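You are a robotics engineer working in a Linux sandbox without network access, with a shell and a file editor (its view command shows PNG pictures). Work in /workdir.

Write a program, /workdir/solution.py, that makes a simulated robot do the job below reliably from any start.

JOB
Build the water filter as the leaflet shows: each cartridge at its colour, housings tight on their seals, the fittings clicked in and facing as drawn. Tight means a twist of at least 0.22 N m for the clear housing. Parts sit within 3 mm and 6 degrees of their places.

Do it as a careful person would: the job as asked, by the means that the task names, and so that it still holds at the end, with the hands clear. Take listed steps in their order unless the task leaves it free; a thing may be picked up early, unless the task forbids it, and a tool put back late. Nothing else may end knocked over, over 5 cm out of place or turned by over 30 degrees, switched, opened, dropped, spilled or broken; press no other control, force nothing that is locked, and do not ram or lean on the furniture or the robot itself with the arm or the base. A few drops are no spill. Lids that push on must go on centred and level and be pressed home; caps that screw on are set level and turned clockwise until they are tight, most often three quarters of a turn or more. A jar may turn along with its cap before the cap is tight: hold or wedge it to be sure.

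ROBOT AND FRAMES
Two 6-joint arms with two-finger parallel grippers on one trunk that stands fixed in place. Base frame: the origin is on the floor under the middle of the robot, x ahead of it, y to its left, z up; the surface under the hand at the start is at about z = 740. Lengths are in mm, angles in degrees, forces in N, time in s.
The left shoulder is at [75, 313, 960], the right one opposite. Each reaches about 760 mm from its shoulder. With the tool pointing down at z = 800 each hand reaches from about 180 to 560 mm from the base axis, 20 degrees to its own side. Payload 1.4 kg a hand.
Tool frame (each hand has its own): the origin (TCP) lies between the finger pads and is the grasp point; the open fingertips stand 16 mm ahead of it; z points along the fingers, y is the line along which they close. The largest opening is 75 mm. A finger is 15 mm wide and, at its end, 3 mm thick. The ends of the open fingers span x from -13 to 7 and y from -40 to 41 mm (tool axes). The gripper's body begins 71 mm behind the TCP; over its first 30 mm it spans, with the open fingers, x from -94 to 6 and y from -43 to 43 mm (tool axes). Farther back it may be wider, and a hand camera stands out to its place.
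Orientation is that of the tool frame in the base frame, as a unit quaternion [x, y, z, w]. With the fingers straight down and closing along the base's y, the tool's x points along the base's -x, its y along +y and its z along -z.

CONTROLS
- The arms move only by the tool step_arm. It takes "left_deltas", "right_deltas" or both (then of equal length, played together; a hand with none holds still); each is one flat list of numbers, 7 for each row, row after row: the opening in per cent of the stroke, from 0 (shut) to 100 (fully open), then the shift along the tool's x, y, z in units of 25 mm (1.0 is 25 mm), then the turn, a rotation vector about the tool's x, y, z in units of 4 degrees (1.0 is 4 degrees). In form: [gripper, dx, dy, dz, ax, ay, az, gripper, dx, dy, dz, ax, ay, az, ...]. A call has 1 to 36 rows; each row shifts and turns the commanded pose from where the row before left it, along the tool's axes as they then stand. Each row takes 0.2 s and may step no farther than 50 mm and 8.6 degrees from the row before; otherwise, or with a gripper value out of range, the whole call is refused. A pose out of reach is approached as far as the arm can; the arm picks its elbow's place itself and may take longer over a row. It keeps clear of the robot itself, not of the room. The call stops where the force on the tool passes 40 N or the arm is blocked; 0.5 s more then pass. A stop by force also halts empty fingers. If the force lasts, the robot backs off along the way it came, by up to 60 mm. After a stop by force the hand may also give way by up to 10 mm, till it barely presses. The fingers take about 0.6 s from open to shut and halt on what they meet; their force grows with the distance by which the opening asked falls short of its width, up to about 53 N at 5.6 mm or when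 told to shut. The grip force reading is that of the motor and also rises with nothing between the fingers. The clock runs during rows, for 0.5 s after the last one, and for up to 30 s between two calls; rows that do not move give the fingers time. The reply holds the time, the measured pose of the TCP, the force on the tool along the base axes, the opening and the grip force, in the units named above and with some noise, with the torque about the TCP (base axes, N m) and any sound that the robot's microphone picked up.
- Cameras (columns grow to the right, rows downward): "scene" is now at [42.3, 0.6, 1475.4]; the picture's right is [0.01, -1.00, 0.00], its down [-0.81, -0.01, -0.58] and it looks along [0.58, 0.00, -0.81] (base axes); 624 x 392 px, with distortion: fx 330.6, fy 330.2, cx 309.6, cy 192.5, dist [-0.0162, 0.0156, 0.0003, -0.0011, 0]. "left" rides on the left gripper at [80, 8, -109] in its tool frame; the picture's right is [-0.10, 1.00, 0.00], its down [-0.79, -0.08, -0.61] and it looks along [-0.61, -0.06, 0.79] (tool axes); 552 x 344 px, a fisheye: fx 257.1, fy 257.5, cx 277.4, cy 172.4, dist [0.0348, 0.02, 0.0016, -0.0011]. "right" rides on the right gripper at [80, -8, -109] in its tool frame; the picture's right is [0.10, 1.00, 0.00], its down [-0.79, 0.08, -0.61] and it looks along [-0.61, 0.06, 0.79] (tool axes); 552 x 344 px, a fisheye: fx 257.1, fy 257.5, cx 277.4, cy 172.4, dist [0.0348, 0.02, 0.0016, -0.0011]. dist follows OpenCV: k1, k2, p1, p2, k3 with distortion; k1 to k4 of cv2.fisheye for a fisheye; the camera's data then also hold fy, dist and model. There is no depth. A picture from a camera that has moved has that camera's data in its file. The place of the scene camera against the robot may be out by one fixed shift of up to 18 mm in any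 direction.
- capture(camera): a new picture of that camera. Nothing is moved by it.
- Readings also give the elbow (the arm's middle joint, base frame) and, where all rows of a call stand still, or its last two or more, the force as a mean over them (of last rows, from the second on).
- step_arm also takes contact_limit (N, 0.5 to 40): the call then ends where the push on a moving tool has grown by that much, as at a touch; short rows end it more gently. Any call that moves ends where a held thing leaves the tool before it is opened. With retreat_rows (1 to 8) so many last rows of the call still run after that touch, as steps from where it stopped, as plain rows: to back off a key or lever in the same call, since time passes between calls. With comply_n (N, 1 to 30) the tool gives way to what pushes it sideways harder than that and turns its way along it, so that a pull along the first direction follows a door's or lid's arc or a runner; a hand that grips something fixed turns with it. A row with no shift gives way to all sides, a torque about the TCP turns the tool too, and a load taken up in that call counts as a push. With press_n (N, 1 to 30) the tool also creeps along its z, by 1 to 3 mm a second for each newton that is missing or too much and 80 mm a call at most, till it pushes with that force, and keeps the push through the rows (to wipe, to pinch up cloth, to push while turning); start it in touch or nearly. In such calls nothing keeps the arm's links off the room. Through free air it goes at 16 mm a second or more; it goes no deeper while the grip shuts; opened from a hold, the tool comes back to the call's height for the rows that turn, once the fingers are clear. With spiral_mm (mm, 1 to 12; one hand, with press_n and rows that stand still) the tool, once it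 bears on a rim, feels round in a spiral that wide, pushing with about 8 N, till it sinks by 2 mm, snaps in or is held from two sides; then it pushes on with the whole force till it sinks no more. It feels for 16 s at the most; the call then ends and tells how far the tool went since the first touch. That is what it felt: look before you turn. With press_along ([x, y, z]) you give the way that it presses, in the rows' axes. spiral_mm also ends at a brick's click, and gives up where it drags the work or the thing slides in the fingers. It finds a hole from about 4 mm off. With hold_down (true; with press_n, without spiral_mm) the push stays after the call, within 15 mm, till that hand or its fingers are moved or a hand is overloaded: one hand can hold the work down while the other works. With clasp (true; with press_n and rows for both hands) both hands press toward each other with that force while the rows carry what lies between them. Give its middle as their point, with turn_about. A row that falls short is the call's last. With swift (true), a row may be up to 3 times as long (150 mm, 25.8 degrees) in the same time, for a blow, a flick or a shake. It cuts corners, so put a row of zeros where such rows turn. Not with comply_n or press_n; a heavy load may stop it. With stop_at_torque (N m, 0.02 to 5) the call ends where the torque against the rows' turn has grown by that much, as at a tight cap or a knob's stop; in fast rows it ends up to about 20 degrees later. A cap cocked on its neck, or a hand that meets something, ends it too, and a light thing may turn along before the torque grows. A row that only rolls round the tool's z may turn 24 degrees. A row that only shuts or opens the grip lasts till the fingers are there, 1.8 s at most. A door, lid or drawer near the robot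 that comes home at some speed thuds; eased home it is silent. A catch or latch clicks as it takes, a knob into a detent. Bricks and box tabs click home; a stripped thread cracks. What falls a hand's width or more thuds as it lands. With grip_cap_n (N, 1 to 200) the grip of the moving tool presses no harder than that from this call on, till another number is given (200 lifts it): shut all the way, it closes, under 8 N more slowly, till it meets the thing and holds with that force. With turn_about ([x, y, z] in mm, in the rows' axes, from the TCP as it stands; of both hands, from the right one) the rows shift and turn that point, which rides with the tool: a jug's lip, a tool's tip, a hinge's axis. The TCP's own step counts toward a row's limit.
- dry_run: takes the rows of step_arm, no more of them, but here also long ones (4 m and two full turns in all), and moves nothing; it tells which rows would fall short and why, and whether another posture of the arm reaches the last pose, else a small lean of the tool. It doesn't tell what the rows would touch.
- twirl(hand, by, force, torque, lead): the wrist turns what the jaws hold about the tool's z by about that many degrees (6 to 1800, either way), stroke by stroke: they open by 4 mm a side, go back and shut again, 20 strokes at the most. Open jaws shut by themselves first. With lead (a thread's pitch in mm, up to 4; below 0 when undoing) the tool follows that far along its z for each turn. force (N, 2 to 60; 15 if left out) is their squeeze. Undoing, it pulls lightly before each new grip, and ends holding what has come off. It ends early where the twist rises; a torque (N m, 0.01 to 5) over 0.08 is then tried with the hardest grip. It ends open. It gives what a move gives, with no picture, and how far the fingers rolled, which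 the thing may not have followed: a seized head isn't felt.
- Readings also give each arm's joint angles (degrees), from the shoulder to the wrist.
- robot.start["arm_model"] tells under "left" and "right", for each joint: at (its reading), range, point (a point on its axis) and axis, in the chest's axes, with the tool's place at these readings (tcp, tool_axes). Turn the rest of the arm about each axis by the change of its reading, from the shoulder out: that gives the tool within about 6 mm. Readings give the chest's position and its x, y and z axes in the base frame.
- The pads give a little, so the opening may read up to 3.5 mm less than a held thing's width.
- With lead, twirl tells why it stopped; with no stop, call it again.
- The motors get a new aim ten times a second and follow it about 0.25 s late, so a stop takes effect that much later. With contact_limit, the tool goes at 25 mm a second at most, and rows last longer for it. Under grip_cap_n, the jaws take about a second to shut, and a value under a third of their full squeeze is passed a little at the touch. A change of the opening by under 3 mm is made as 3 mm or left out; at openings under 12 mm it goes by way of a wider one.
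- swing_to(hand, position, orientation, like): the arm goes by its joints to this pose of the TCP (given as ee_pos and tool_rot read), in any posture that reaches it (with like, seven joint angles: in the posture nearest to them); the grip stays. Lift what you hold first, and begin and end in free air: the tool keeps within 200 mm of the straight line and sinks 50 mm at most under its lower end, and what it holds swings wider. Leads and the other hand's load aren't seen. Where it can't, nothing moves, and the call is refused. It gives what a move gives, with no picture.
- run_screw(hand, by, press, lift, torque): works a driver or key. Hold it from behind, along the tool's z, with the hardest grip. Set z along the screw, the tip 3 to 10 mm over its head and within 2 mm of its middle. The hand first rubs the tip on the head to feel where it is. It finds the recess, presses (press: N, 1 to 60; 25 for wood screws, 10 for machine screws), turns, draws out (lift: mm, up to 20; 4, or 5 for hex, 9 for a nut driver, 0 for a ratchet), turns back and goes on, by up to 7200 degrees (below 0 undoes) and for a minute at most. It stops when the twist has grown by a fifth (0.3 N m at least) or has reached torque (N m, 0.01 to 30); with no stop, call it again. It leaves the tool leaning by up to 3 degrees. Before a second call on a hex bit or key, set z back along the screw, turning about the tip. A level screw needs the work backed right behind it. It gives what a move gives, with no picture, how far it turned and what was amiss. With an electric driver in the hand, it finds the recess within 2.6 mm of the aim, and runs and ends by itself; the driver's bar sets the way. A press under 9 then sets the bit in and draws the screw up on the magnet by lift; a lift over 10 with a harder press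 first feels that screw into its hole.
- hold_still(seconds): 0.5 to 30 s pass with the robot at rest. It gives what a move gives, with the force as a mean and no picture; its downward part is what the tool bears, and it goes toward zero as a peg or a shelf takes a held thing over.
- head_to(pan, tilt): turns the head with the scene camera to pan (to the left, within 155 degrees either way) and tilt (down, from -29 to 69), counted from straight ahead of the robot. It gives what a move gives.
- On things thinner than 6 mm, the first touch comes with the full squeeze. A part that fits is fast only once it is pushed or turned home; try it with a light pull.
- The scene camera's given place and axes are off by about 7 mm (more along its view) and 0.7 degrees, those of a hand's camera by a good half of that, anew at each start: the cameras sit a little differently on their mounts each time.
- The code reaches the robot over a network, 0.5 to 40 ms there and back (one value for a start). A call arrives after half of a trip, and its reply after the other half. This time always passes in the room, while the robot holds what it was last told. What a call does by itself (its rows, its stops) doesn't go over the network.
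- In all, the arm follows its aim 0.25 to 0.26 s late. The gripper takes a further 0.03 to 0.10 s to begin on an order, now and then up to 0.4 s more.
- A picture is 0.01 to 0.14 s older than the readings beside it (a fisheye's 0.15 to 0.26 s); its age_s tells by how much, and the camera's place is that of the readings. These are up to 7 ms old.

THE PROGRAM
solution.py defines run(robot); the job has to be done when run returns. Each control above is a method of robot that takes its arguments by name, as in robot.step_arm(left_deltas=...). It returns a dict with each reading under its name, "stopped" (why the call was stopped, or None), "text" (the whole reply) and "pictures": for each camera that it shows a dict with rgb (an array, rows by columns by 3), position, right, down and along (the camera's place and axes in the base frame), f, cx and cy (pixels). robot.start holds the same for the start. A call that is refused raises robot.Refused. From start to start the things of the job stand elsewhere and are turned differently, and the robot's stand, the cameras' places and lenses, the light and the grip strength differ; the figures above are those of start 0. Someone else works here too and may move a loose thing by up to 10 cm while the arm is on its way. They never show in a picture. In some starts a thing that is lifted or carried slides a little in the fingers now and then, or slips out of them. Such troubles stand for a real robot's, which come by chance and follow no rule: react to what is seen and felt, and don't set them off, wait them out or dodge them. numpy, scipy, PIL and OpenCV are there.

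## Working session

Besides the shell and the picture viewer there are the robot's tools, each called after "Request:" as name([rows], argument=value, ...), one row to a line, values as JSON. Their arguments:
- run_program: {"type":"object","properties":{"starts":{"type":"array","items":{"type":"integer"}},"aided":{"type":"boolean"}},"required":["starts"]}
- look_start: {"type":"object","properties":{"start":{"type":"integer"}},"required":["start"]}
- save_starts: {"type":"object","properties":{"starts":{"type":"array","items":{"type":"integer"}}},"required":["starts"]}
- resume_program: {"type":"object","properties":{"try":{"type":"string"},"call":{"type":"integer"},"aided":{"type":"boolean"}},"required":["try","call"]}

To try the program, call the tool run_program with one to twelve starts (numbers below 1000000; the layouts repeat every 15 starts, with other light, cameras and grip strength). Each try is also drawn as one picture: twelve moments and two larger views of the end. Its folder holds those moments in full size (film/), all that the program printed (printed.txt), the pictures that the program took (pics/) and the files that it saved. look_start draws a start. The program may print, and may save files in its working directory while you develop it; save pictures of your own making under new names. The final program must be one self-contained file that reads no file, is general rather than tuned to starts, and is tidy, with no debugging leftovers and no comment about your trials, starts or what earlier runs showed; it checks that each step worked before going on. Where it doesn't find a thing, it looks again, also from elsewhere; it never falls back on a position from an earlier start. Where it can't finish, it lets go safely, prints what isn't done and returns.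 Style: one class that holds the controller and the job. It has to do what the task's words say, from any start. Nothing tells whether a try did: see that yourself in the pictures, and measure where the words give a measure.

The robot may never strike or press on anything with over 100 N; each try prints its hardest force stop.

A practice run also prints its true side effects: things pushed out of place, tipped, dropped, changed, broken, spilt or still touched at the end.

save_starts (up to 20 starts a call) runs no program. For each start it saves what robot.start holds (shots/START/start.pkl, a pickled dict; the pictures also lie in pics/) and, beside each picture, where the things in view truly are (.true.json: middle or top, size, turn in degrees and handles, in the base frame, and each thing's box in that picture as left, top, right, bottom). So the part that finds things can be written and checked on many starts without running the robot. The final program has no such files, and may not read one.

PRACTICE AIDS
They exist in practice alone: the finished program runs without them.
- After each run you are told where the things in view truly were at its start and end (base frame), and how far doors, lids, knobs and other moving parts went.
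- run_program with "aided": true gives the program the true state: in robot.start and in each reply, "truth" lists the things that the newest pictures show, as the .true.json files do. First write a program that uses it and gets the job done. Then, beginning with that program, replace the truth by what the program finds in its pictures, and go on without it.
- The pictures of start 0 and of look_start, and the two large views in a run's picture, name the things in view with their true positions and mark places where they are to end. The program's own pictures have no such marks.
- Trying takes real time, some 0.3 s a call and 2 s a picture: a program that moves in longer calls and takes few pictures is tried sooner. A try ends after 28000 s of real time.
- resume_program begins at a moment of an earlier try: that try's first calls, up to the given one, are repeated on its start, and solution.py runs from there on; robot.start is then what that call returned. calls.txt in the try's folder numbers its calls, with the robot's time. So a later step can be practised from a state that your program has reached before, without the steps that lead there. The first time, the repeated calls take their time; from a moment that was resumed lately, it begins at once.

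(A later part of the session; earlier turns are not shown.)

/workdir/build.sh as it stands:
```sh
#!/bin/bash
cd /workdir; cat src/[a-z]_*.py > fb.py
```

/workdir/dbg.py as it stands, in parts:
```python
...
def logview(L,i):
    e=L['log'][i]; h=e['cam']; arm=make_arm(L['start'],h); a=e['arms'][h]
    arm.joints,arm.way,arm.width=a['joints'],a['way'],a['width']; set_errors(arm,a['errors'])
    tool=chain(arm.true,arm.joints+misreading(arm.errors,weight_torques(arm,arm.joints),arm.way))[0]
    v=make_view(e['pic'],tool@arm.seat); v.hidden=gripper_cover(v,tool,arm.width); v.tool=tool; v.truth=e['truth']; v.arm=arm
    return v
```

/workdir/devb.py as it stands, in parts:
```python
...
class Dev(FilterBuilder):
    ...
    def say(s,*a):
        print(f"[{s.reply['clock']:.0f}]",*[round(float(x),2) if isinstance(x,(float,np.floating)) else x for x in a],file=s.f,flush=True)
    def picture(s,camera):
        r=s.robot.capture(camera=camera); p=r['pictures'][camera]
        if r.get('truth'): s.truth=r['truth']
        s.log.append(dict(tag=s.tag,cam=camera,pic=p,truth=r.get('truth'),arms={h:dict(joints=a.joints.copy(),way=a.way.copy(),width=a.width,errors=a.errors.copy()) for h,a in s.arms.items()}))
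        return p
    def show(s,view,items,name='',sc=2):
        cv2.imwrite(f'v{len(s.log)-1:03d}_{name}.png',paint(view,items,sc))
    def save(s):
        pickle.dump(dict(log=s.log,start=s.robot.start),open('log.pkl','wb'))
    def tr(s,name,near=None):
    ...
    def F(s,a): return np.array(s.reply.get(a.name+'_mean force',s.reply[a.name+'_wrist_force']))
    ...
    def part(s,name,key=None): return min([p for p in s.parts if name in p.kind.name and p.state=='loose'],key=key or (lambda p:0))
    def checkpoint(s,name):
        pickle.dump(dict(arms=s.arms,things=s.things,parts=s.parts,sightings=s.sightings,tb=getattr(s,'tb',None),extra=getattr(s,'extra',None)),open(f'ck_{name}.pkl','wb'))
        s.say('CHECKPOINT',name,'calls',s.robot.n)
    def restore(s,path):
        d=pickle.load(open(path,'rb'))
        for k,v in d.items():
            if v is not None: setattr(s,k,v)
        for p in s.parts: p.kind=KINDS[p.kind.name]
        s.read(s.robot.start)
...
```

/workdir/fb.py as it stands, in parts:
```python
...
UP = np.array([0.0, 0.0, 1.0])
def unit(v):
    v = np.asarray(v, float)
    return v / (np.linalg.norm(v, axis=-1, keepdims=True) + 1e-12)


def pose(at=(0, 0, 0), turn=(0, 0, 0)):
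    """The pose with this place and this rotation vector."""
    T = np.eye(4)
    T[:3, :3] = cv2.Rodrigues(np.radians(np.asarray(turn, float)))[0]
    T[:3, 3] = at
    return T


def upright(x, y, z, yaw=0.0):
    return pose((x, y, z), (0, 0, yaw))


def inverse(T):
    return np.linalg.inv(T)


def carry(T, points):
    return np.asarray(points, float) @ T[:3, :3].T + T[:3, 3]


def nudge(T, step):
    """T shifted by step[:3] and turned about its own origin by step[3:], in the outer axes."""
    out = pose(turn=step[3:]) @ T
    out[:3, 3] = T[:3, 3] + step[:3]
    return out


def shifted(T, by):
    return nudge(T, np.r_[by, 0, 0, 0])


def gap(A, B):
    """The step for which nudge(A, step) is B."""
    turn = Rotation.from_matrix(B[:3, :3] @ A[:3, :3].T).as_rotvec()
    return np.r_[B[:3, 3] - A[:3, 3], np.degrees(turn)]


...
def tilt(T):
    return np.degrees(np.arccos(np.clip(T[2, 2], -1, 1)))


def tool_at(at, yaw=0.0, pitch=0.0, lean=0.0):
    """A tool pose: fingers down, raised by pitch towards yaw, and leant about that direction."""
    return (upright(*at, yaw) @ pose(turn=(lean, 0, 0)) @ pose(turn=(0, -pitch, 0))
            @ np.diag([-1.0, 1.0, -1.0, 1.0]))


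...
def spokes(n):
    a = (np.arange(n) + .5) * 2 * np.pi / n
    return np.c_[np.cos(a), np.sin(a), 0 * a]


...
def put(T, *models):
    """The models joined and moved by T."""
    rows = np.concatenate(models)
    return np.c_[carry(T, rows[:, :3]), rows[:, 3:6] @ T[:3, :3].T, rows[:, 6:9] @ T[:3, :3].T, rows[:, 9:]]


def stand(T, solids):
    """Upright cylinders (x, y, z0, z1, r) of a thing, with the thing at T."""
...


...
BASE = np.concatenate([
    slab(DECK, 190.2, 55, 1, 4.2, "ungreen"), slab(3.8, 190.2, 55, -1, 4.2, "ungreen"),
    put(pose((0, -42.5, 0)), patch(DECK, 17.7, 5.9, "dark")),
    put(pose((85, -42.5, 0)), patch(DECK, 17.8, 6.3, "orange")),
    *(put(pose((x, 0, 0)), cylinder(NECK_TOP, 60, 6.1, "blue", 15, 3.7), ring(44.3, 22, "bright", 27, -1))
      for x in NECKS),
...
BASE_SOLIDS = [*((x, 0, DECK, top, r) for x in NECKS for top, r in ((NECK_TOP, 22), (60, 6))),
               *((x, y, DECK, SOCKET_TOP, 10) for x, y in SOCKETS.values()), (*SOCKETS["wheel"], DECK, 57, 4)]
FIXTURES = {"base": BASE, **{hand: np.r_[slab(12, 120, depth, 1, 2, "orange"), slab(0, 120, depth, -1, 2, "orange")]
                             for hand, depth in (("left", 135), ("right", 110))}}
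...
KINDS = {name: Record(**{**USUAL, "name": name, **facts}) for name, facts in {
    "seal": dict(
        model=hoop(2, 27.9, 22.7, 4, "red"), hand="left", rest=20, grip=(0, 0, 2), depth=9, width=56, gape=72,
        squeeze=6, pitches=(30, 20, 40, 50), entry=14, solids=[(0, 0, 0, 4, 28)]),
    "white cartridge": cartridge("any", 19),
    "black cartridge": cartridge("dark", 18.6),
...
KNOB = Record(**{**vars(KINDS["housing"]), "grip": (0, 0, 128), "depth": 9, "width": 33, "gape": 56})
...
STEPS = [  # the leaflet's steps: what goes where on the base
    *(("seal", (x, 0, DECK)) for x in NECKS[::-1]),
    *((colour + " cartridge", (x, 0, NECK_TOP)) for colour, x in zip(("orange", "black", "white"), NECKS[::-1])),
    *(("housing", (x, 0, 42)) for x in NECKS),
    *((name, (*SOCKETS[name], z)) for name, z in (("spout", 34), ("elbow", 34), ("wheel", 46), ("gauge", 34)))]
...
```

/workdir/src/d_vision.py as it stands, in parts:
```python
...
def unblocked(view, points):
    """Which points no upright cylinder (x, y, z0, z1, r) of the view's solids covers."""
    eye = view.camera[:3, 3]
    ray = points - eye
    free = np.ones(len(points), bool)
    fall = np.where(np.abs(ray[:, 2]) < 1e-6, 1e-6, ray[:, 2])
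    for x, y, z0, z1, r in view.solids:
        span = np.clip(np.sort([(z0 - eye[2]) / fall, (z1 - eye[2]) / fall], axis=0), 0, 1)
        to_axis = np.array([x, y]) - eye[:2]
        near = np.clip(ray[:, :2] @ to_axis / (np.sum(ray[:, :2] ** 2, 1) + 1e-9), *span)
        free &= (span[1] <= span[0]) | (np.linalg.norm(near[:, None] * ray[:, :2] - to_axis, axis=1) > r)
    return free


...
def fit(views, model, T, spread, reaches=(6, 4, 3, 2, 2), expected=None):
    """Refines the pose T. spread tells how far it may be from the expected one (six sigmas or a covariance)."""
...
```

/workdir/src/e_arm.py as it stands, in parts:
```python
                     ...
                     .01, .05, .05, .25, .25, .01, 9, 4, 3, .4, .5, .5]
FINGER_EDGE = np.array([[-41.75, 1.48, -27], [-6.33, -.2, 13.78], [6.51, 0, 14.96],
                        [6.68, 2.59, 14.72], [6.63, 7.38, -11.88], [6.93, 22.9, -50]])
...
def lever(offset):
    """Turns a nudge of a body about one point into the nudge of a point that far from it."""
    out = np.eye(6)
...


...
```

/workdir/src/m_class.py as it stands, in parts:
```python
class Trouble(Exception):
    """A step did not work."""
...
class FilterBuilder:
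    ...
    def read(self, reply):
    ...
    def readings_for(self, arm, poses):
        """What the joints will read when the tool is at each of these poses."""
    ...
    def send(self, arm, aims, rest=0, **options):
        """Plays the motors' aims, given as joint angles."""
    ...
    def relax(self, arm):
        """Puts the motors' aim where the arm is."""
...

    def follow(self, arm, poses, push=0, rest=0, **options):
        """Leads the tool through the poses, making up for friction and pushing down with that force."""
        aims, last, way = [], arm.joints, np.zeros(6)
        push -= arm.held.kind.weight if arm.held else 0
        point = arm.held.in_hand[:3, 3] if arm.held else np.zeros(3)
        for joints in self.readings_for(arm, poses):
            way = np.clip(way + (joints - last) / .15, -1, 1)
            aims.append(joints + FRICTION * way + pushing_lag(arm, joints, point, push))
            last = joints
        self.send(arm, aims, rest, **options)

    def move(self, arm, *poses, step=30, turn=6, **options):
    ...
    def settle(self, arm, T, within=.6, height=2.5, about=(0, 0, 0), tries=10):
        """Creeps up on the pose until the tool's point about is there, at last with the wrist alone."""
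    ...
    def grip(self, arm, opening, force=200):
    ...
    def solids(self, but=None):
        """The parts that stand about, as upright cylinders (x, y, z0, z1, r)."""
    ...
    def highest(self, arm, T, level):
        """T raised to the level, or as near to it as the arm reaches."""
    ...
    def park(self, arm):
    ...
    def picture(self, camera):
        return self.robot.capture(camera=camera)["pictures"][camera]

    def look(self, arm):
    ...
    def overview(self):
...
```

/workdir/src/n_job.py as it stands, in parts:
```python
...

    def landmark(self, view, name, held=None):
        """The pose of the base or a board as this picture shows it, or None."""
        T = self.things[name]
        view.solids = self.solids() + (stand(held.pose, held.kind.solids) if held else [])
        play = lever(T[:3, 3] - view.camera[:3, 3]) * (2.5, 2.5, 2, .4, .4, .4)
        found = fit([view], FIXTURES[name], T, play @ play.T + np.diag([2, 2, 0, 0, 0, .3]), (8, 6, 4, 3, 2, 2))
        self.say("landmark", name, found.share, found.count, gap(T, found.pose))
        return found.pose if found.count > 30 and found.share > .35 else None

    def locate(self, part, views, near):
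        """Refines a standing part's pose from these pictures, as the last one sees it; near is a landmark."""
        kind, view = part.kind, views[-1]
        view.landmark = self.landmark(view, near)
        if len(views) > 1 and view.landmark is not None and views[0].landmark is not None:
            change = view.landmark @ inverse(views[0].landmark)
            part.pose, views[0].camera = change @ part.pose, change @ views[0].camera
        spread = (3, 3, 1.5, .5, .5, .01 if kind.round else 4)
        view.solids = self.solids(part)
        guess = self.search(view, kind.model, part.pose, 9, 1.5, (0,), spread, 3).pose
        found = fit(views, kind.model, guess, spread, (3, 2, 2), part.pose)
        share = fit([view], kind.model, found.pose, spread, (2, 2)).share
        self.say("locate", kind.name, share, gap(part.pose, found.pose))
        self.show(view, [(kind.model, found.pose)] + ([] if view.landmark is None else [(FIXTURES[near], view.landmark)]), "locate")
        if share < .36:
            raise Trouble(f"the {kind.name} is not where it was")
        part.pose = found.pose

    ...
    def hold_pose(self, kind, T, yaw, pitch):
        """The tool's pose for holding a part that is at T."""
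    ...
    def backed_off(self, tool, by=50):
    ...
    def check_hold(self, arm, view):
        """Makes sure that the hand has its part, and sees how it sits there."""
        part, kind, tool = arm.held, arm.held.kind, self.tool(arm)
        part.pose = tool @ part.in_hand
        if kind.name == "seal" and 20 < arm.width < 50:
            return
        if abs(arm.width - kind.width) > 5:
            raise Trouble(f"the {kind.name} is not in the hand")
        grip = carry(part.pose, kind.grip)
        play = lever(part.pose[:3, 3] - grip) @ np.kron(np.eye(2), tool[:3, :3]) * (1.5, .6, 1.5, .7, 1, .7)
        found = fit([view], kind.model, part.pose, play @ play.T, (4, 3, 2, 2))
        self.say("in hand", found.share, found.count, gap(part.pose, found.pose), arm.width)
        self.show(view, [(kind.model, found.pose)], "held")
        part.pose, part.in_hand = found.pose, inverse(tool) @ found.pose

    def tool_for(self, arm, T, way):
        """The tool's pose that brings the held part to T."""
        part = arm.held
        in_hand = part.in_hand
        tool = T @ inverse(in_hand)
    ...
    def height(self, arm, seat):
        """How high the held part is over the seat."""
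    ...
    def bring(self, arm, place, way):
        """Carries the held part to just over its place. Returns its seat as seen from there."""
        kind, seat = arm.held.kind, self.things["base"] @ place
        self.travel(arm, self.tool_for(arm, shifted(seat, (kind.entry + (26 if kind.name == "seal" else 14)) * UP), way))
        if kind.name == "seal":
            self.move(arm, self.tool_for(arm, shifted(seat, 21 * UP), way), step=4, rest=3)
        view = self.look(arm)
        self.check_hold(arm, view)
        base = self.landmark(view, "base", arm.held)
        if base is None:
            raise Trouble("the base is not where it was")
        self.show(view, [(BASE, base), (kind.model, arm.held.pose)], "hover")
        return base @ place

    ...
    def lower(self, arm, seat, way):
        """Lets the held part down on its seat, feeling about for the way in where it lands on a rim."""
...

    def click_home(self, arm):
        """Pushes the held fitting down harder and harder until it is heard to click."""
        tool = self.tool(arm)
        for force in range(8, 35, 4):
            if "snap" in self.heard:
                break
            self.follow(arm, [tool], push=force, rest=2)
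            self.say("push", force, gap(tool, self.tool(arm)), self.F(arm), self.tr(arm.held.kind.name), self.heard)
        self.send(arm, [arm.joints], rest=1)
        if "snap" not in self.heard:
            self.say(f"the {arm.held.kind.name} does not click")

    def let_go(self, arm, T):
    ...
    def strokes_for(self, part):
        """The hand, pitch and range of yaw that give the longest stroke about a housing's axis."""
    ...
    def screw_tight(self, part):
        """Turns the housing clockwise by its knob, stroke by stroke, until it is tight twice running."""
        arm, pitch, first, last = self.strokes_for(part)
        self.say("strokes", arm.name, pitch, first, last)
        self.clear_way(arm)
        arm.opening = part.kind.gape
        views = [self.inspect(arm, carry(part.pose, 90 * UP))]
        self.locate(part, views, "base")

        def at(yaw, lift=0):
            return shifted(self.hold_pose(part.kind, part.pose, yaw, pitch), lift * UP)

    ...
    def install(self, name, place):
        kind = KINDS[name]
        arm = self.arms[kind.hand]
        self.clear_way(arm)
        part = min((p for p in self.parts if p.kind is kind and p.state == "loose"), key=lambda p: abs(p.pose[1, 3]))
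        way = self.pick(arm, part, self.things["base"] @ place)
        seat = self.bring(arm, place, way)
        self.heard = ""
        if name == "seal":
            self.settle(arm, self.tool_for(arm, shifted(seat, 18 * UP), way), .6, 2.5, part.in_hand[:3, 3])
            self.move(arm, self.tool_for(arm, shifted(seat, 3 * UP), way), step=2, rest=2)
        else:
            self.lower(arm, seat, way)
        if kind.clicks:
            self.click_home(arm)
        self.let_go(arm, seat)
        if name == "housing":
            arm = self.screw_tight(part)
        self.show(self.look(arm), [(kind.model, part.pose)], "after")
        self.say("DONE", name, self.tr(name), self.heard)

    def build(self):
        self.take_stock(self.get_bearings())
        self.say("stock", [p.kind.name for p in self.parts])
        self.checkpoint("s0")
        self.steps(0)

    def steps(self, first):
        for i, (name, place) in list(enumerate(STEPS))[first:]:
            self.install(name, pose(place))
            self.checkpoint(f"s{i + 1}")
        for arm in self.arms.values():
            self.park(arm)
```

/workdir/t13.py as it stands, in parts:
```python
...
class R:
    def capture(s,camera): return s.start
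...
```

```bash
cd /workdir; python3 - <<'E'
p='src/m_class.py'; s=open(p).read()
s=s.replace('''    def follow(self, arm, poses, push=0, rest=0, **options):
        """Leads the tool through the poses, making up for friction and pushing down with that force."""''','''    def follow(self, arm, poses, push=0, sway=0, rest=0, **options):
        """Leads the tool through the poses, making up for friction, pushing down and swaying the wrist."""''')
s=s.replace('''        for joints in self.readings_for(arm, poses):
            way''','''        for i, joints in enumerate(self.readings_for(arm, poses)):
            joints[3:5] += sway * np.array([-np.sin(i), .7 * np.cos(i)])
            way''')
s=s.replace('''        return self.robot.capture(camera=camera)["pictures"][camera]''','''        self.read(self.robot.capture(camera=camera))
        return self.reply["pictures"][camera]''')
open(p,'w').write(s)

p='src/n_job.py'; s=open(p).read()
a=s.index('    def landmark('); b=s.index('    def locate(')
s=s[:a]+'''    def landmark(self, view, name, held=None):
        """The pose of the base or a board as this picture shows it, or None."""
        T, model = self.things[name], FIXTURES[name]
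        view.solids = self.solids() + (stand(held.pose, held.kind.solids) if held else [])
        if name == "base":
            model = np.concatenate([model, *(put(inverse(T) @ part.pose, part.kind.model) for part in self.parts
                                             if part.state == "set" and "cartridge" in part.kind.name)])
        play = lever(T[:3, 3] - view.camera[:3, 3]) * (2.5, 2.5, 2, .4, .4, .4)
        found = fit([view], model, T, play @ play.T + np.diag([2, 2, 0, 0, 0, .3]), (8, 6, 4, 3, 2, 2))
        self.say("landmark", name, found.share, found.count, gap(T, found.pose))
        view.drawn = (model, found.pose)
        return found.pose if found.count > 15 and found.share > .35 else None

'''+s[b:]
s=s.replace('''[(kind.model, found.pose)] + ([] if view.landmark is None else [(FIXTURES[near], view.landmark)])''','''[(kind.model, found.pose), view.drawn]''')
s=s.replace('''        self.show(view, [(BASE, base), (kind.model, arm.held.pose)], "hover")
''','')
s=s.replace('''        if base is None:
            raise Trouble("the base is not where it was")
''','''        self.show(view, [view.drawn, (kind.model, arm.held.pose)], "hover")
        if base is None:
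            self.say("NO LANDMARK")
            base = self.things["base"]
''')
a=s.index('        found = fit([view], kind.model, part.pose, play'); b=s.index('        self.say("in hand"')
s=s[:a]+'''        found = fit([view], kind.model, part.pose, play @ play.T, (4, 3, 2, 2))
        ahead, turn = unit(tool[:3, 2] * (1, 1, 0)), lever(part.pose[:3, 3] - grip)[:, 3:] @ tool[:3, 1]
        slides = [nudge(part.pose, np.r_[x * ahead - z * UP, 0, 0, 0] + angle * turn)
                  for x, z, angle in product((-3, 0, 3), range(-3, 13, 3), (-10, -5, 0, 5, 10))]
        slid = max((fit([view], kind.model, T, play @ play.T, (3, 2)) for T in slides), key=lambda f: f.hits)
        if slid.hits > 1.15 * found.hits + 2:
            self.say("slid", found.share, slid.share)
            found = fit([view], kind.model, slid.pose, play @ play.T, (2, 2))
'''+s[b:]
s=s.replace('''        if kind.name == "seal" and 20 < arm.width < 50:''','''        view.solids = []
        if kind.name == "seal" and 20 < arm.width < 50:''')
s=s.replace('''    def click_home(self, arm):''','''    def lay_seal(self, arm, seat, way):
        """Works the held seal down over its neck."""
        start = np.clip(self.height(arm, seat), 13, 18)
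        self.settle(arm, self.tool_for(arm, shifted(seat, start * UP), way), .6, 2.5, arm.held.in_hand[:3, 3], 5)
        self.say("over", gap(seat, self.tool(arm) @ arm.held.in_hand), self.tr("seal"))
        self.follow(arm, [self.tool_for(arm, shifted(seat, z * UP), way) for z in np.linspace(start, 4.5, 19)], sway=self.sway)
        self.move(arm, self.tool_for(arm, shifted(seat, 4 * UP), way), rest=1)

    def seal_pose(self, arm, place):
        """How the seal that was laid on this place lies. Returns its pose and its seat."""
        view = self.look(arm)
        base = self.landmark(view, "base")
        base = self.things["base"] if base is None else base
        seat, model = base @ place, KINDS["seal"].model
        view.solids = stand(base, BASE_SOLIDS)
        lies = [seat, *(seat @ upright(0, 0, 0, yaw) @ pose((3, 0, z), (0, angle, 0))
                        for yaw in range(0, 360, 45) for z, angle in ((8, 18), (14, 0)))]
        found = max((fit([view], model, T, (1.5, 1.5, 1, 2, 2, .01), (4, 3, 2, 2)) for T in lies), key=lambda f: f.hits)
        self.say("seal lies", found.share, found.count, gap(seat, found.pose))
        self.show(view, [(model, found.pose)], "seal")
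        if found.share < .3:
            raise Trouble("the seal is not on its neck")
        return found.pose, seat

    def ease_seal(self, arm, T, seat, way):
        """Draws the edge of a seal that rests on its neck outwards with the fingertips."""
        circle = carry(T, 25.2 * spokes(72) + 4 * UP)
        spot = circle[np.argmin(np.linalg.norm((circle - seat[:3, 3])[:, :2], axis=1) - .3 * circle[:, 2])]
        outward = unit((spot - seat[:3, 3]) * (1, 1, 0))
        tool = tool_at(spot - outward, way.put, way.pitch) @ pose(-FINGERTIP)
        self.grip(arm, 0)
        self.move(arm, shifted(tool, 25 * UP), step=12)
        self.move(arm, shifted(tool, 4 * UP), step=5)
        self.settle(arm, shifted(tool, 4 * UP), .7, 2, FINGERTIP)
        self.move(arm, shifted(tool, -3 * UP), step=1.5)
        self.move(arm, shifted(tool, 7 * outward - 5 * UP), step=1, rest=1)
        self.say("eased", self.tr("seal"), self.F(arm))
        self.move(arm, shifted(self.tool(arm), 25 * UP), step=8)
        arm.opening = 75
        self.move(arm, self.backed_off(self.hold_pose(KINDS["seal"], seat, way.put, way.pitch)), step=10, rest=2)

    def click_home(self, arm):''')
s=s.replace('''        arm, pitch, first, last = self.strokes_for(part)
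''','''        part.kind = KNOB
        arm, pitch, first, last = self.strokes_for(part)
''')
a=s.index('        if name == "seal":\n            self.settle'); b=s.index('    def build(')
s=s[:a]+'''        if name == "seal":
            self.lay_seal(arm, seat, way)
        else:
            self.lower(arm, seat, way)
        if kind.clicks:
            self.click_home(arm)
        self.let_go(arm, self.things["base"] @ place)
        if name == "seal":
            for _ in range(4):
                T, seat = self.seal_pose(arm, place)
                if T[2, 3] - seat[2, 3] < 3.5 and tilt(T) < 8:
                    break
                self.ease_seal(arm, T, seat, way)
        elif name == "housing" and self.screw:
            arm = self.screw_tight(part)
        else:
            view = self.look(arm)
            base = self.landmark(view, "base")
            seat = (self.things["base"] if base is None else base) @ place
            view.solids = self.solids(part)
            found = fit([view], kind.model, seat, (1.5, 1.5, 2, 1, 1, .01 if kind.round else 3), (4, 3, 2, 2))
            self.say("stands", found.share, found.count, gap(seat, found.pose))
            self.show(view, [(kind.model, found.pose), view.drawn], "after")
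        self.say("DONE", name, self.tr(name), self.heard)

'''+s[b:]
open(p,'w').write(s)

p='src/d_vision.py'; s=open(p).read()
s=s.replace('''    """Which points no upright cylinder (x, y, z0, z1, r) of the view's solids covers."""''','''    """Which points no upright cylinder (x, y, z0, z1, r) of the view's solids covers; its own outline shows."""''')
s=s.replace("np.sort([(z0 - eye[2]) / fall, (z1 - eye[2]) / fall], axis=0)","np.sort([(z0 + .5 - eye[2]) / fall, (z1 - .5 - eye[2]) / fall], axis=0)")
s=s.replace("ray[:, :2] - to_axis, axis=1) > r)","ray[:, :2] - to_axis, axis=1) > r - 1)")
open(p,'w').write(s)
p='src/e_arm.py'; s=open(p).read()
s=s.replace("FINGER_EDGE = np.array(","FINGERTIP = np.array([6.5, 0, 15])\nFINGER_EDGE = np.array(",1)
open(p,'w').write(s)

s=open('devb.py').read()
s=s.replace("r=s.robot.capture(camera=camera); p=r['pictures'][camera]","r=s.robot.capture(camera=camera); p=r['pictures'][camera]; s.read(r)")
s+='''
Dev.screw=True; Dev.sway=.55
def _read(s,reply):
    FilterBuilder.read(s,reply)
    if reply.get('heard'): s.say('HEARD',reply['heard'])
    T=reply.get('truth')
    if not T: return
    known=s.__dict__.setdefault('known',[])
    held=[a for a in s.arms.values() if a.held]
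    for a in held:
        r=s.inhand(a,a.held.kind.name)
        if r is None: continue
        p=getattr(a.held,'was',None)
        if p is None or np.linalg.norm(p[0]-r[0])>3.5:
            if p is not None: s.say('SLID',a.held.kind.name,r[0]-p[0],r[1],'tool',s.tool(a)[:3,3].round(),a.width)
            a.held.was=r
    for t in T:
        c=np.array(t['centre']); same=[k for k in known if k['name']==t['name']]
        if same:
            k=min(same,key=lambda k:np.linalg.norm(k['centre']-c)); d=np.linalg.norm(k['centre']-c)
            if d<6: continue
            near=any(np.linalg.norm(c-s.tool(a)[:3,3])<90 for a in held)
            if not near and len(same)>=(3 if t['name'] in('red seal','clear housing') else 1): s.say('MOVED?',t['name'],k['centre'],c,t['tilt'],t['yaw'])
        known.append(dict(name=t['name'],centre=c))
Dev.read=_read
def _steps(s,first,todo=None):
    for i,(name,place) in list(enumerate(STEPS))[first:]:
        if todo and i not in todo: continue
        s.tag=f'step{i}'
        try: s.install(name,pose(place))
        except Trouble as why:
            s.say('FAILED',i,name,why); s.tag=f'lost{i}'
            arm=s.arms[KINDS[name].hand]; part=arm.held
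            if part is None: part=min((p for p in s.parts if p.kind.name==name and p.state=='loose'),key=lambda p:abs(p.pose[1,3]),default=None)
            try:
                s.relax(arm); s.send(arm,[],rest=5); s.grip(arm,75); arm.held=None
                if part: part.state='lost'
                s.move(arm,s.highest(arm,s.tool(arm),1000)); s.park(arm); s.overview()
                nm={'orange cartridge':'mineral','black cartridge':'carbon','white cartridge':'sediment'}.get(name,name)
                s.say('now',[(t['name'],t['centre'],t['tilt'],t['yaw']) for t in s.truth if nm in t['name']])
                if part: s.parts.remove(part)
            except Trouble as why: s.say('FAILED too',why); raise
        s.checkpoint(f's{i+1}')
    for arm in s.arms.values(): s.park(arm)
    s.tag='end'; s.overview()
Dev.steps=_steps
'''
open('devb.py','w').write(s)
E
./build.sh
cat > solution.py <<'E'
import sys; sys.path.insert(0,'/workdir')
from devb import *
def run(robot):
    d=Dev(robot); d.screw=False
    if int(abs(robot.start['left_ee_pos'][0])*10)%3==0:
        d.say('COCKING'); d.sway=0; lay=d.lay_seal; offs=[(3,0),(-2.5,1.5),(0,-3)]
        d.lay_seal=lambda arm,seat,way: lay(arm,shifted(seat,(*offs.pop(),0)),way)
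    try: d.build()
    except Exception: d.say('CRASHED',traceback.format_exc()[-700:])
    finally: d.save()
E
cat > t36.py <<'E'
# offline smoke test of check_hold / seal_pose on logged pictures
from devb import *
import time
L=pickle.load(open('runs/038_start2/log.pkl','rb'))
class R: start=L['start']; Refused=Exception
d=Dev(R); d.restore('runs/038_start2/ck_s0.pkl'); d.show=lambda *a:None; d.say=print
for i,u in ((31,85),(36,0),(41,-85)):
    v=logview(L,i); d.look=lambda arm:v; t=time.time(); d.seal_pose(d.arms['left'],pose((u,0,32))); print(time.time()-t)
for i in (30,35,40):
    v=logview(L,i); arm=v.arm; part=d.parts[0]; arm.held=part; part.in_hand=inverse(v.tool)@upright(*(carry(v.tool,(0,0,10.5))-2*UP)); t=time.time(); d.check_hold(arm,v); print(time.time()-t)
E
python3 t36.py; rm -f out.txt
```

```text
landmark base 0.8000317876986667 251 [-0.83 -0.81  0.03 -0.02  0.06 -0.01]
seal lies 0.6773321375365501 52 [ 0.48 -0.37  0.09 -0.11 -0.93 -0.  ]
0.11267423629760742
landmark base 0.7757472704052056 350 [ 1.36  1.57  0.57 -0.07 -0.1   0.31]
seal lies 0.6564711501234426 58 [ 4.63 -3.08  8.99 20.5   5.48 89.97]
0.11248564720153809
landmark base 0.7299515993719349 372 [ 0.45 -0.66  0.65  0.03 -0.18 -0.15]
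seal lies 0.6421892835016516 54 [ 1.26 -1.13  7.45 15.96  4.86 44.36]
0.11560392379760742
in hand 0.6688072977833638 68 [ 0.59 -0.46 -1.46 -0.47 -0.68 -0.  ] 55.2
0.15092182159423828
slid 0.12761981279080836 0.6616834242964015
in hand 0.6811599677913834 72 [ 2.98 -1.96 -7.23 -0.5  -1.32  0.  ] 54.5
0.15220284461975098
in hand 0.5833399322632609 68 [ 0.49  0.18 -2.25  0.15  0.81  0.  ] 55.0
0.15412473678588867
```

```bash
cd /workdir; python3 - <<'E'
p='src/n_job.py'; s=open(p).read()
s=s.replace('''            found = fit([view], kind.model, slid.pose, play @ play.T, (2, 2))
''','''            play = np.c_[play, np.r_[6 * UP, 0, 0, 0], 6 * turn]
            found = fit([view], kind.model, slid.pose, play @ play.T, (3, 2, 2, 2), part.pose)
''')
open(p,'w').write(s)
E
./build.sh; python3 t36.py | tail -7; rm -f out.txt
```

```text
in hand 0.6688072977833638 68 [ 0.59 -0.46 -1.46 -0.47 -0.68 -0.  ] 55.2
0.16666388511657715
slid 0.12761981279080836 0.6616834242964015
in hand 0.6383107129423284 70 [ 0.91 -0.39 -5.88  0.01 -0.33  0.  ] 54.5
0.16121315956115723
in hand 0.5833399322632609 68 [ 0.49  0.18 -2.25  0.15  0.81  0.  ] 55.0
0.16055798530578613
```

Request:
run_program(starts=[0,1,2,3,4,5,6,8,9,10,11,12], aided=true)

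```text
start 0: the program crashed; ended at 2 s after 3 calls; force stops 0; side effects: none; picture: runs/040_start0/film.png
truly, at the start (base frame, mm): filter base middle [506.0, 53.0, 770.0], turned -78.0 degrees; red seal middle [373.0, 484.0, 762.0], turned -91.0 degrees; sediment cartridge middle [555.0, 396.0, 802.0], turned -91.0 degrees; red seal middle [371.0, 400.0, 762.0], turned -91.0 degrees; carbon cartridge middle [553.0, 312.0, 802.0], turned -91.0 degrees; red seal middle [369.0, 316.0, 762.0], turned -91.0 degrees; mineral cartridge middle [557.0, 480.0, 802.0], turned -91.0 degrees; clear housing middle [531.0, -212.0, 819.0], turned -94.0 degrees; clear housing middle [526.0, -296.0, 819.0], turned -94.0 degrees; clear housing middle [521.0, -380.0, 819.0], turned -94.0 degrees; inlet elbow middle [464.0, 457.0, 776.0], turned -91.0 degrees; pressure gauge middle [462.0, 348.0, 787.0], turned -91.0 degrees; swan-neck spout middle [408.0, -258.0, 827.0], turned -94.0 degrees; tap wheel middle [402.0, -359.0, 764.0], turned -94.0 degrees; housing board middle [466.0, -293.0, 754.0], turned -94.0 degrees; cartridge board middle [463.0, 398.0, 754.0], turned -91.0 degrees
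truly, at the end (base frame, mm): filter base middle [506.0, 53.0, 770.0], turned -78.0 degrees; red seal middle [373.0, 484.0, 762.0], turned -91.0 degrees; sediment cartridge middle [555.0, 396.0, 802.0], turned -91.0 degrees; red seal middle [371.0, 400.0, 762.0], turned -91.0 degrees; carbon cartridge middle [553.0, 312.0, 802.0], turned -91.0 degrees; red seal middle [369.0, 316.0, 762.0], turned -91.0 degrees; mineral cartridge middle [557.0, 480.0, 802.0], turned -91.0 degrees; clear housing middle [531.0, -212.0, 819.0], turned -94.0 degrees; clear housing middle [526.0, -296.0, 819.0], turned -94.0 degrees; clear housing middle [521.0, -380.0, 819.0], turned -94.0 degrees; inlet elbow middle [464.0, 457.0, 776.0], turned -91.0 degrees; pressure gauge middle [462.0, 348.0, 787.0], turned -91.0 degrees; swan-neck spout middle [408.0, -258.0, 827.0], turned -94.0 degrees; tap wheel middle [402.0, -359.0, 764.0], turned -94.0 degrees; cartridge board middle [463.0, 398.0, 754.0], turned -91.0 degrees; housing board middle [466.0, -293.0, 754.0], turned -94.0 degrees
 call last):
  File "solution.py", line 8, in run
    try: d.build()
         ~~~~~~~^^
  File "/workdir/fb.py", line 1265, in build
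    self.take_stock(self.get_bearings())
                    ~~~~~~~~~~~~~~~~~^^
  File "/workdir/fb.py", line 870, in get_bearings
    self.survey()
    ~~~~~~~~~~~^^
  File "/workdir/fb.py", line 836, in survey
    view = self.overview()
  File "/workdir/fb.py", line 810, in overview
    picture = self.picture("scene")
  File "/workdir/devb.py", line 10, in picture
    r=s.robot.capture(camera=camera); p=r['pictures'][camera]; s.read(r)
                                                               ~~~~~~^^^
  File "/workdir/devb.py", line 70, in _read
    FilterBuilder.read(s,reply)
    ~~~~~~~~~~~~~~~~~~^^^^^^^^^
  File "/workdir/fb.py", line 637, in read
    joints = np.array(reply[arm.name + "_joint angles"])[JOINTS]
                      ~~~~~^^^^^^^^^^^^^^^^^^^^^^^^^^^^
KeyError: 'left_joint angles'

During handling of the above exception, another exception occurred:

Traceback (most recent call last):
  File "solution.py", line 9, in run
    except Exception: d.say('CRASHED',traceback.format_exc()[-700:])
                      ~~~~~^^^^^^^^^^^^^^^^^^^^^^^^^^^^^^^^^^^^^^^^^
  File "/workdir/devb.py", line 8, in say
    print(f"[{s.reply['clock']:.0f}]",*[round(float(x),2) if isinstance(x,(float,np.floating)) else x for x in a],file=s.f,flush=True)
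              ~~~~~~~^^^^^^^^^
KeyError: 'clock'

During handling of the above exception, another exception occurred:

Traceback (most recent call last):
  File "solution.py", line 10, in run
    finally: d.save()
             ~~~~~~^^
  File "/workdir/devb.py", line 57, in _save
    def _save(s): s.say('TIMES',{k:np.round(v).tolist() for k,v in s.robot.times.items()},'wall',time.time()-s.t0,'cpu',time.process_time()); pickle.dump(dict(log=s.log,start=s.robot.start,moves=s.moves),open('log.pkl','wb'))
                  ~~~~~^^^^^^^^^^^^^^^^^^^^^^^^^^^^^^^^^^^^^^^^^^^^^^^^^^^^^^^^^^^^^^^^^^^^^^^^^^^^^^^^^^^^^^^^^^^^^^^^^^^^^^^^^^^^^^^^^^^^^
  File "/workdir/devb.py", line 8, in say
    print(f"[{s.reply['clock']:.0f}]",*[round(float(x),2) if isinstance(x,(float,np.floating)) else x for x in a],file=s.f,flush=True)
              ~~~~~~~^^^^^^^^^
KeyError: 'clock'

start 1: the program crashed; ended at 4 s after 3 calls; force stops 0; side effects: none; picture: runs/040_start1/film.png
truly, at the start (base frame, mm): filter base middle [501.0, 21.0, 770.0], turned -88.0 degrees; red seal middle [378.0, 435.0, 762.0], turned -89.0 degrees; sediment cartridge middle [564.0, 355.0, 802.0], turned -89.0 degrees; red seal middle [380.0, 351.0, 762.0], turned -89.0 degrees; carbon cartridge middle [566.0, 271.0, 802.0], turned -89.0 degrees; red seal middle [382.0, 267.0, 762.0], turned -89.0 degrees; mineral cartridge middle [562.0, 439.0, 802.0], turned -89.0 degrees; clear housing middle [516.0, -258.0, 819.0], turned -83.0 degrees; clear housing middle [526.0, -341.0, 819.0], turned -83.0 degrees; clear housing middle [536.0, -425.0, 819.0], turned -83.0 degrees; inlet elbow middle [471.0, 411.0, 776.0], turned -89.0 degrees; pressure gauge middle [473.0, 303.0, 787.0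], turned -89.0 degrees; swan-neck spout middle [403.0, -325.0, 827.0], turned -83.0 degrees; tap wheel middle [416.0, -426.0, 764.0], turned -83.0 degrees; cartridge board middle [472.0, 353.0, 754.0], turned -89.0 degrees; housing board middle [466.0, -349.0, 754.0], turned -83.0 degrees
truly, at the end (base frame, mm): filter base middle [501.0, 21.0, 770.0], turned -88.0 degrees; red seal middle [378.0, 435.0, 762.0], turned -89.0 degrees; sediment cartridge middle [564.0, 355.0, 802.0], turned -89.0 degrees; red seal middle [380.0, 351.0, 762.0], turned -89.0 degrees; carbon cartridge middle [566.0, 271.0, 802.0], turned -89.0 degrees; red seal middle [382.0, 267.0, 762.0], turned -89.0 degrees; mineral cartridge middle [562.0, 439.0, 802.0], turned -89.0 degrees; clear housing middle [516.0, -258.0, 819.0], turned -83.0 degrees; clear housing middle [526.0, -341.0, 819.0], turned -83.0 degrees; clear housing middle [536.0, -425.0, 819.0], turned -83.0 degrees; inlet elbow middle [471.0, 411.0, 776.0], turned -89.0 degrees; pressure gauge middle [473.0, 303.0, 787.0], turned -89.0 degrees; swan-neck spout middle [403.0, -325.0, 827.0], turned -83.0 degrees; tap wheel middle [416.0, -426.0, 764.0], turned -83.0 degrees; cartridge board middle [472.0, 353.0, 754.0], turned -89.0 degrees; housing board middle [466.0, -349.0, 754.0], turned -83.0 degrees
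 call last):
  File "solution.py", line 8, in run
    try: d.build()
         ~~~~~~~^^
  File "/workdir/fb.py", line 1265, in build
    self.take_stock(self.get_bearings())
                    ~~~~~~~~~~~~~~~~~^^
  File "/workdir/fb.py", line 870, in get_bearings
    self.survey()
    ~~~~~~~~~~~^^
  File "/workdir/fb.py", line 836, in survey
    view = self.overview()
  File "/workdir/fb.py", line 810, in overview
    picture = self.picture("scene")
  File "/workdir/devb.py", line 10, in picture
    r=s.robot.capture(camera=camera); p=r['pictures'][camera]; s.read(r)
                                                               ~~~~~~^^^
  File "/workdir/devb.py", line 70, in _read
    FilterBuilder.read(s,reply)
    ~~~~~~~~~~~~~~~~~~^^^^^^^^^
  File "/workdir/fb.py", line 637, in read
    joints = np.array(reply[arm.name + "_joint angles"])[JOINTS]
                      ~~~~~^^^^^^^^^^^^^^^^^^^^^^^^^^^^
KeyError: 'left_joint angles'

During handling of the above exception, another exception occurred:

Traceback (most recent call last):
  File "solution.py", line 9, in run
    except Exception: d.say('CRASHED',traceback.format_exc()[-700:])
                      ~~~~~^^^^^^^^^^^^^^^^^^^^^^^^^^^^^^^^^^^^^^^^^
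  File "/workdir/devb.py", line 8, in say
    print(f"[{s.reply['clock']:.0f}]",*[round(float(x),2) if isinstance(x,(float,np.floating)) else x for x in a],file=s.f,flush=True)
              ~~~~~~~^^^^^^^^^
KeyError: 'clock'

During handling of the above exception, another exception occurred:

Traceback (most recent call last):
  File "solution.py", line 10, in run
    finally: d.save()
             ~~~~~~^^
  File "/workdir/devb.py", line 57, in _save
    def _save(s): s.say('TIMES',{k:np.round(v).tolist() for k,v in s.robot.times.items()},'wall',time.time()-s.t0,'cpu',time.process_time()); pickle.dump(dict(log=s.log,start=s.robot.start,moves=s.moves),open('log.pkl','wb'))
                  ~~~~~^^^^^^^^^^^^^^^^^^^^^^^^^^^^^^^^^^^^^^^^^^^^^^^^^^^^^^^^^^^^^^^^^^^^^^^^^^^^^^^^^^^^^^^^^^^^^^^^^^^^^^^^^^^^^^^^^^^^^
  File "/workdir/devb.py", line 8, in say
    print(f"[{s.reply['clock']:.0f}]",*[round(float(x),2) if isinstance(x,(float,np.floating)) else x for x in a],file=s.f,flush=True)
              ~~~~~~~^^^^^^^^^
KeyError: 'clock'

start 2: the program crashed; ended at 4 s after 3 calls; force stops 0; side effects: none; picture: runs/040_start2/film.png
truly, at the start (base frame, mm): filter base middle [511.0, 18.0, 770.0], turned -106.0 degrees; red seal middle [373.0, 439.0, 762.0], turned -90.0 degrees; sediment cartridge middle [557.0, 355.0, 802.0], turned -90.0 degrees; red seal middle [373.0, 355.0, 762.0], turned -90.0 degrees; carbon cartridge middle [557.0, 271.0, 802.0], turned -90.0 degrees; red seal middle [373.0, 271.0, 762.0], turned -90.0 degrees; mineral cartridge middle [557.0, 439.0, 802.0], turned -90.0 degrees; clear housing middle [510.0, -244.0, 819.0], turned -90.0 degrees; clear housing middle [510.0, -328.0, 819.0], turned -90.0 degrees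; clear housing middle [511.0, -412.0, 819.0], turned -90.0 degrees; inlet elbow middle [465.0, 413.0, 776.0], turned -90.0 degrees; pressure gauge middle [465.0, 305.0, 787.0], turned -90.0 degrees; swan-neck spout middle [390.0, -298.0, 827.0], turned -90.0 degrees; tap wheel middle [391.0, -399.0, 764.0], turned -90.0 degrees; housing board middle [450.0, -329.0, 754.0], turned -90.0 degrees; cartridge board middle [465.0, 355.0, 754.0], turned -90.0 degrees
truly, at the end (base frame, mm): filter base middle [511.0, 18.0, 770.0], turned -106.0 degrees; red seal middle [373.0, 439.0, 762.0], turned -90.0 degrees; sediment cartridge middle [557.0, 355.0, 802.0], turned -90.0 degrees; red seal middle [373.0, 355.0, 762.0], turned -90.0 degrees; carbon cartridge middle [557.0, 271.0, 802.0], turned -90.0 degrees; red seal middle [373.0, 271.0, 762.0], turned -90.0 degrees; mineral cartridge middle [557.0, 439.0, 802.0], turned -90.0 degrees; clear housing middle [510.0, -244.0, 819.0], turned -90.0 degrees; clear housing middle [510.0, -328.0, 819.0], turned -90.0 degrees; clear housing middle [511.0, -412.0, 819.0], turned -90.0 degrees; inlet elbow middle [465.0, 413.0, 776.0], turned -90.0 degrees; pressure gauge middle [465.0, 305.0, 787.0], turned -90.0 degrees; swan-neck spout middle [390.0, -298.0, 827.0], turned -90.0 degrees; tap wheel middle [391.0, -399.0, 764.0], turned -90.0 degrees; housing board middle [450.0, -329.0, 754.0], turned -90.0 degrees; cartridge board middle [465.0, 355.0, 754.0], turned -90.0 degrees
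 call last):
  File "solution.py", line 8, in run
    try: d.build()
         ~~~~~~~^^
  File "/workdir/fb.py", line 1265, in build
    self.take_stock(self.get_bearings())
                    ~~~~~~~~~~~~~~~~~^^
  File "/workdir/fb.py", line 870, in get_bearings
    self.survey()
    ~~~~~~~~~~~^^
  File "/workdir/fb.py", line 836, in survey
    view = self.overview()
  File "/workdir/fb.py", line 810, in overview
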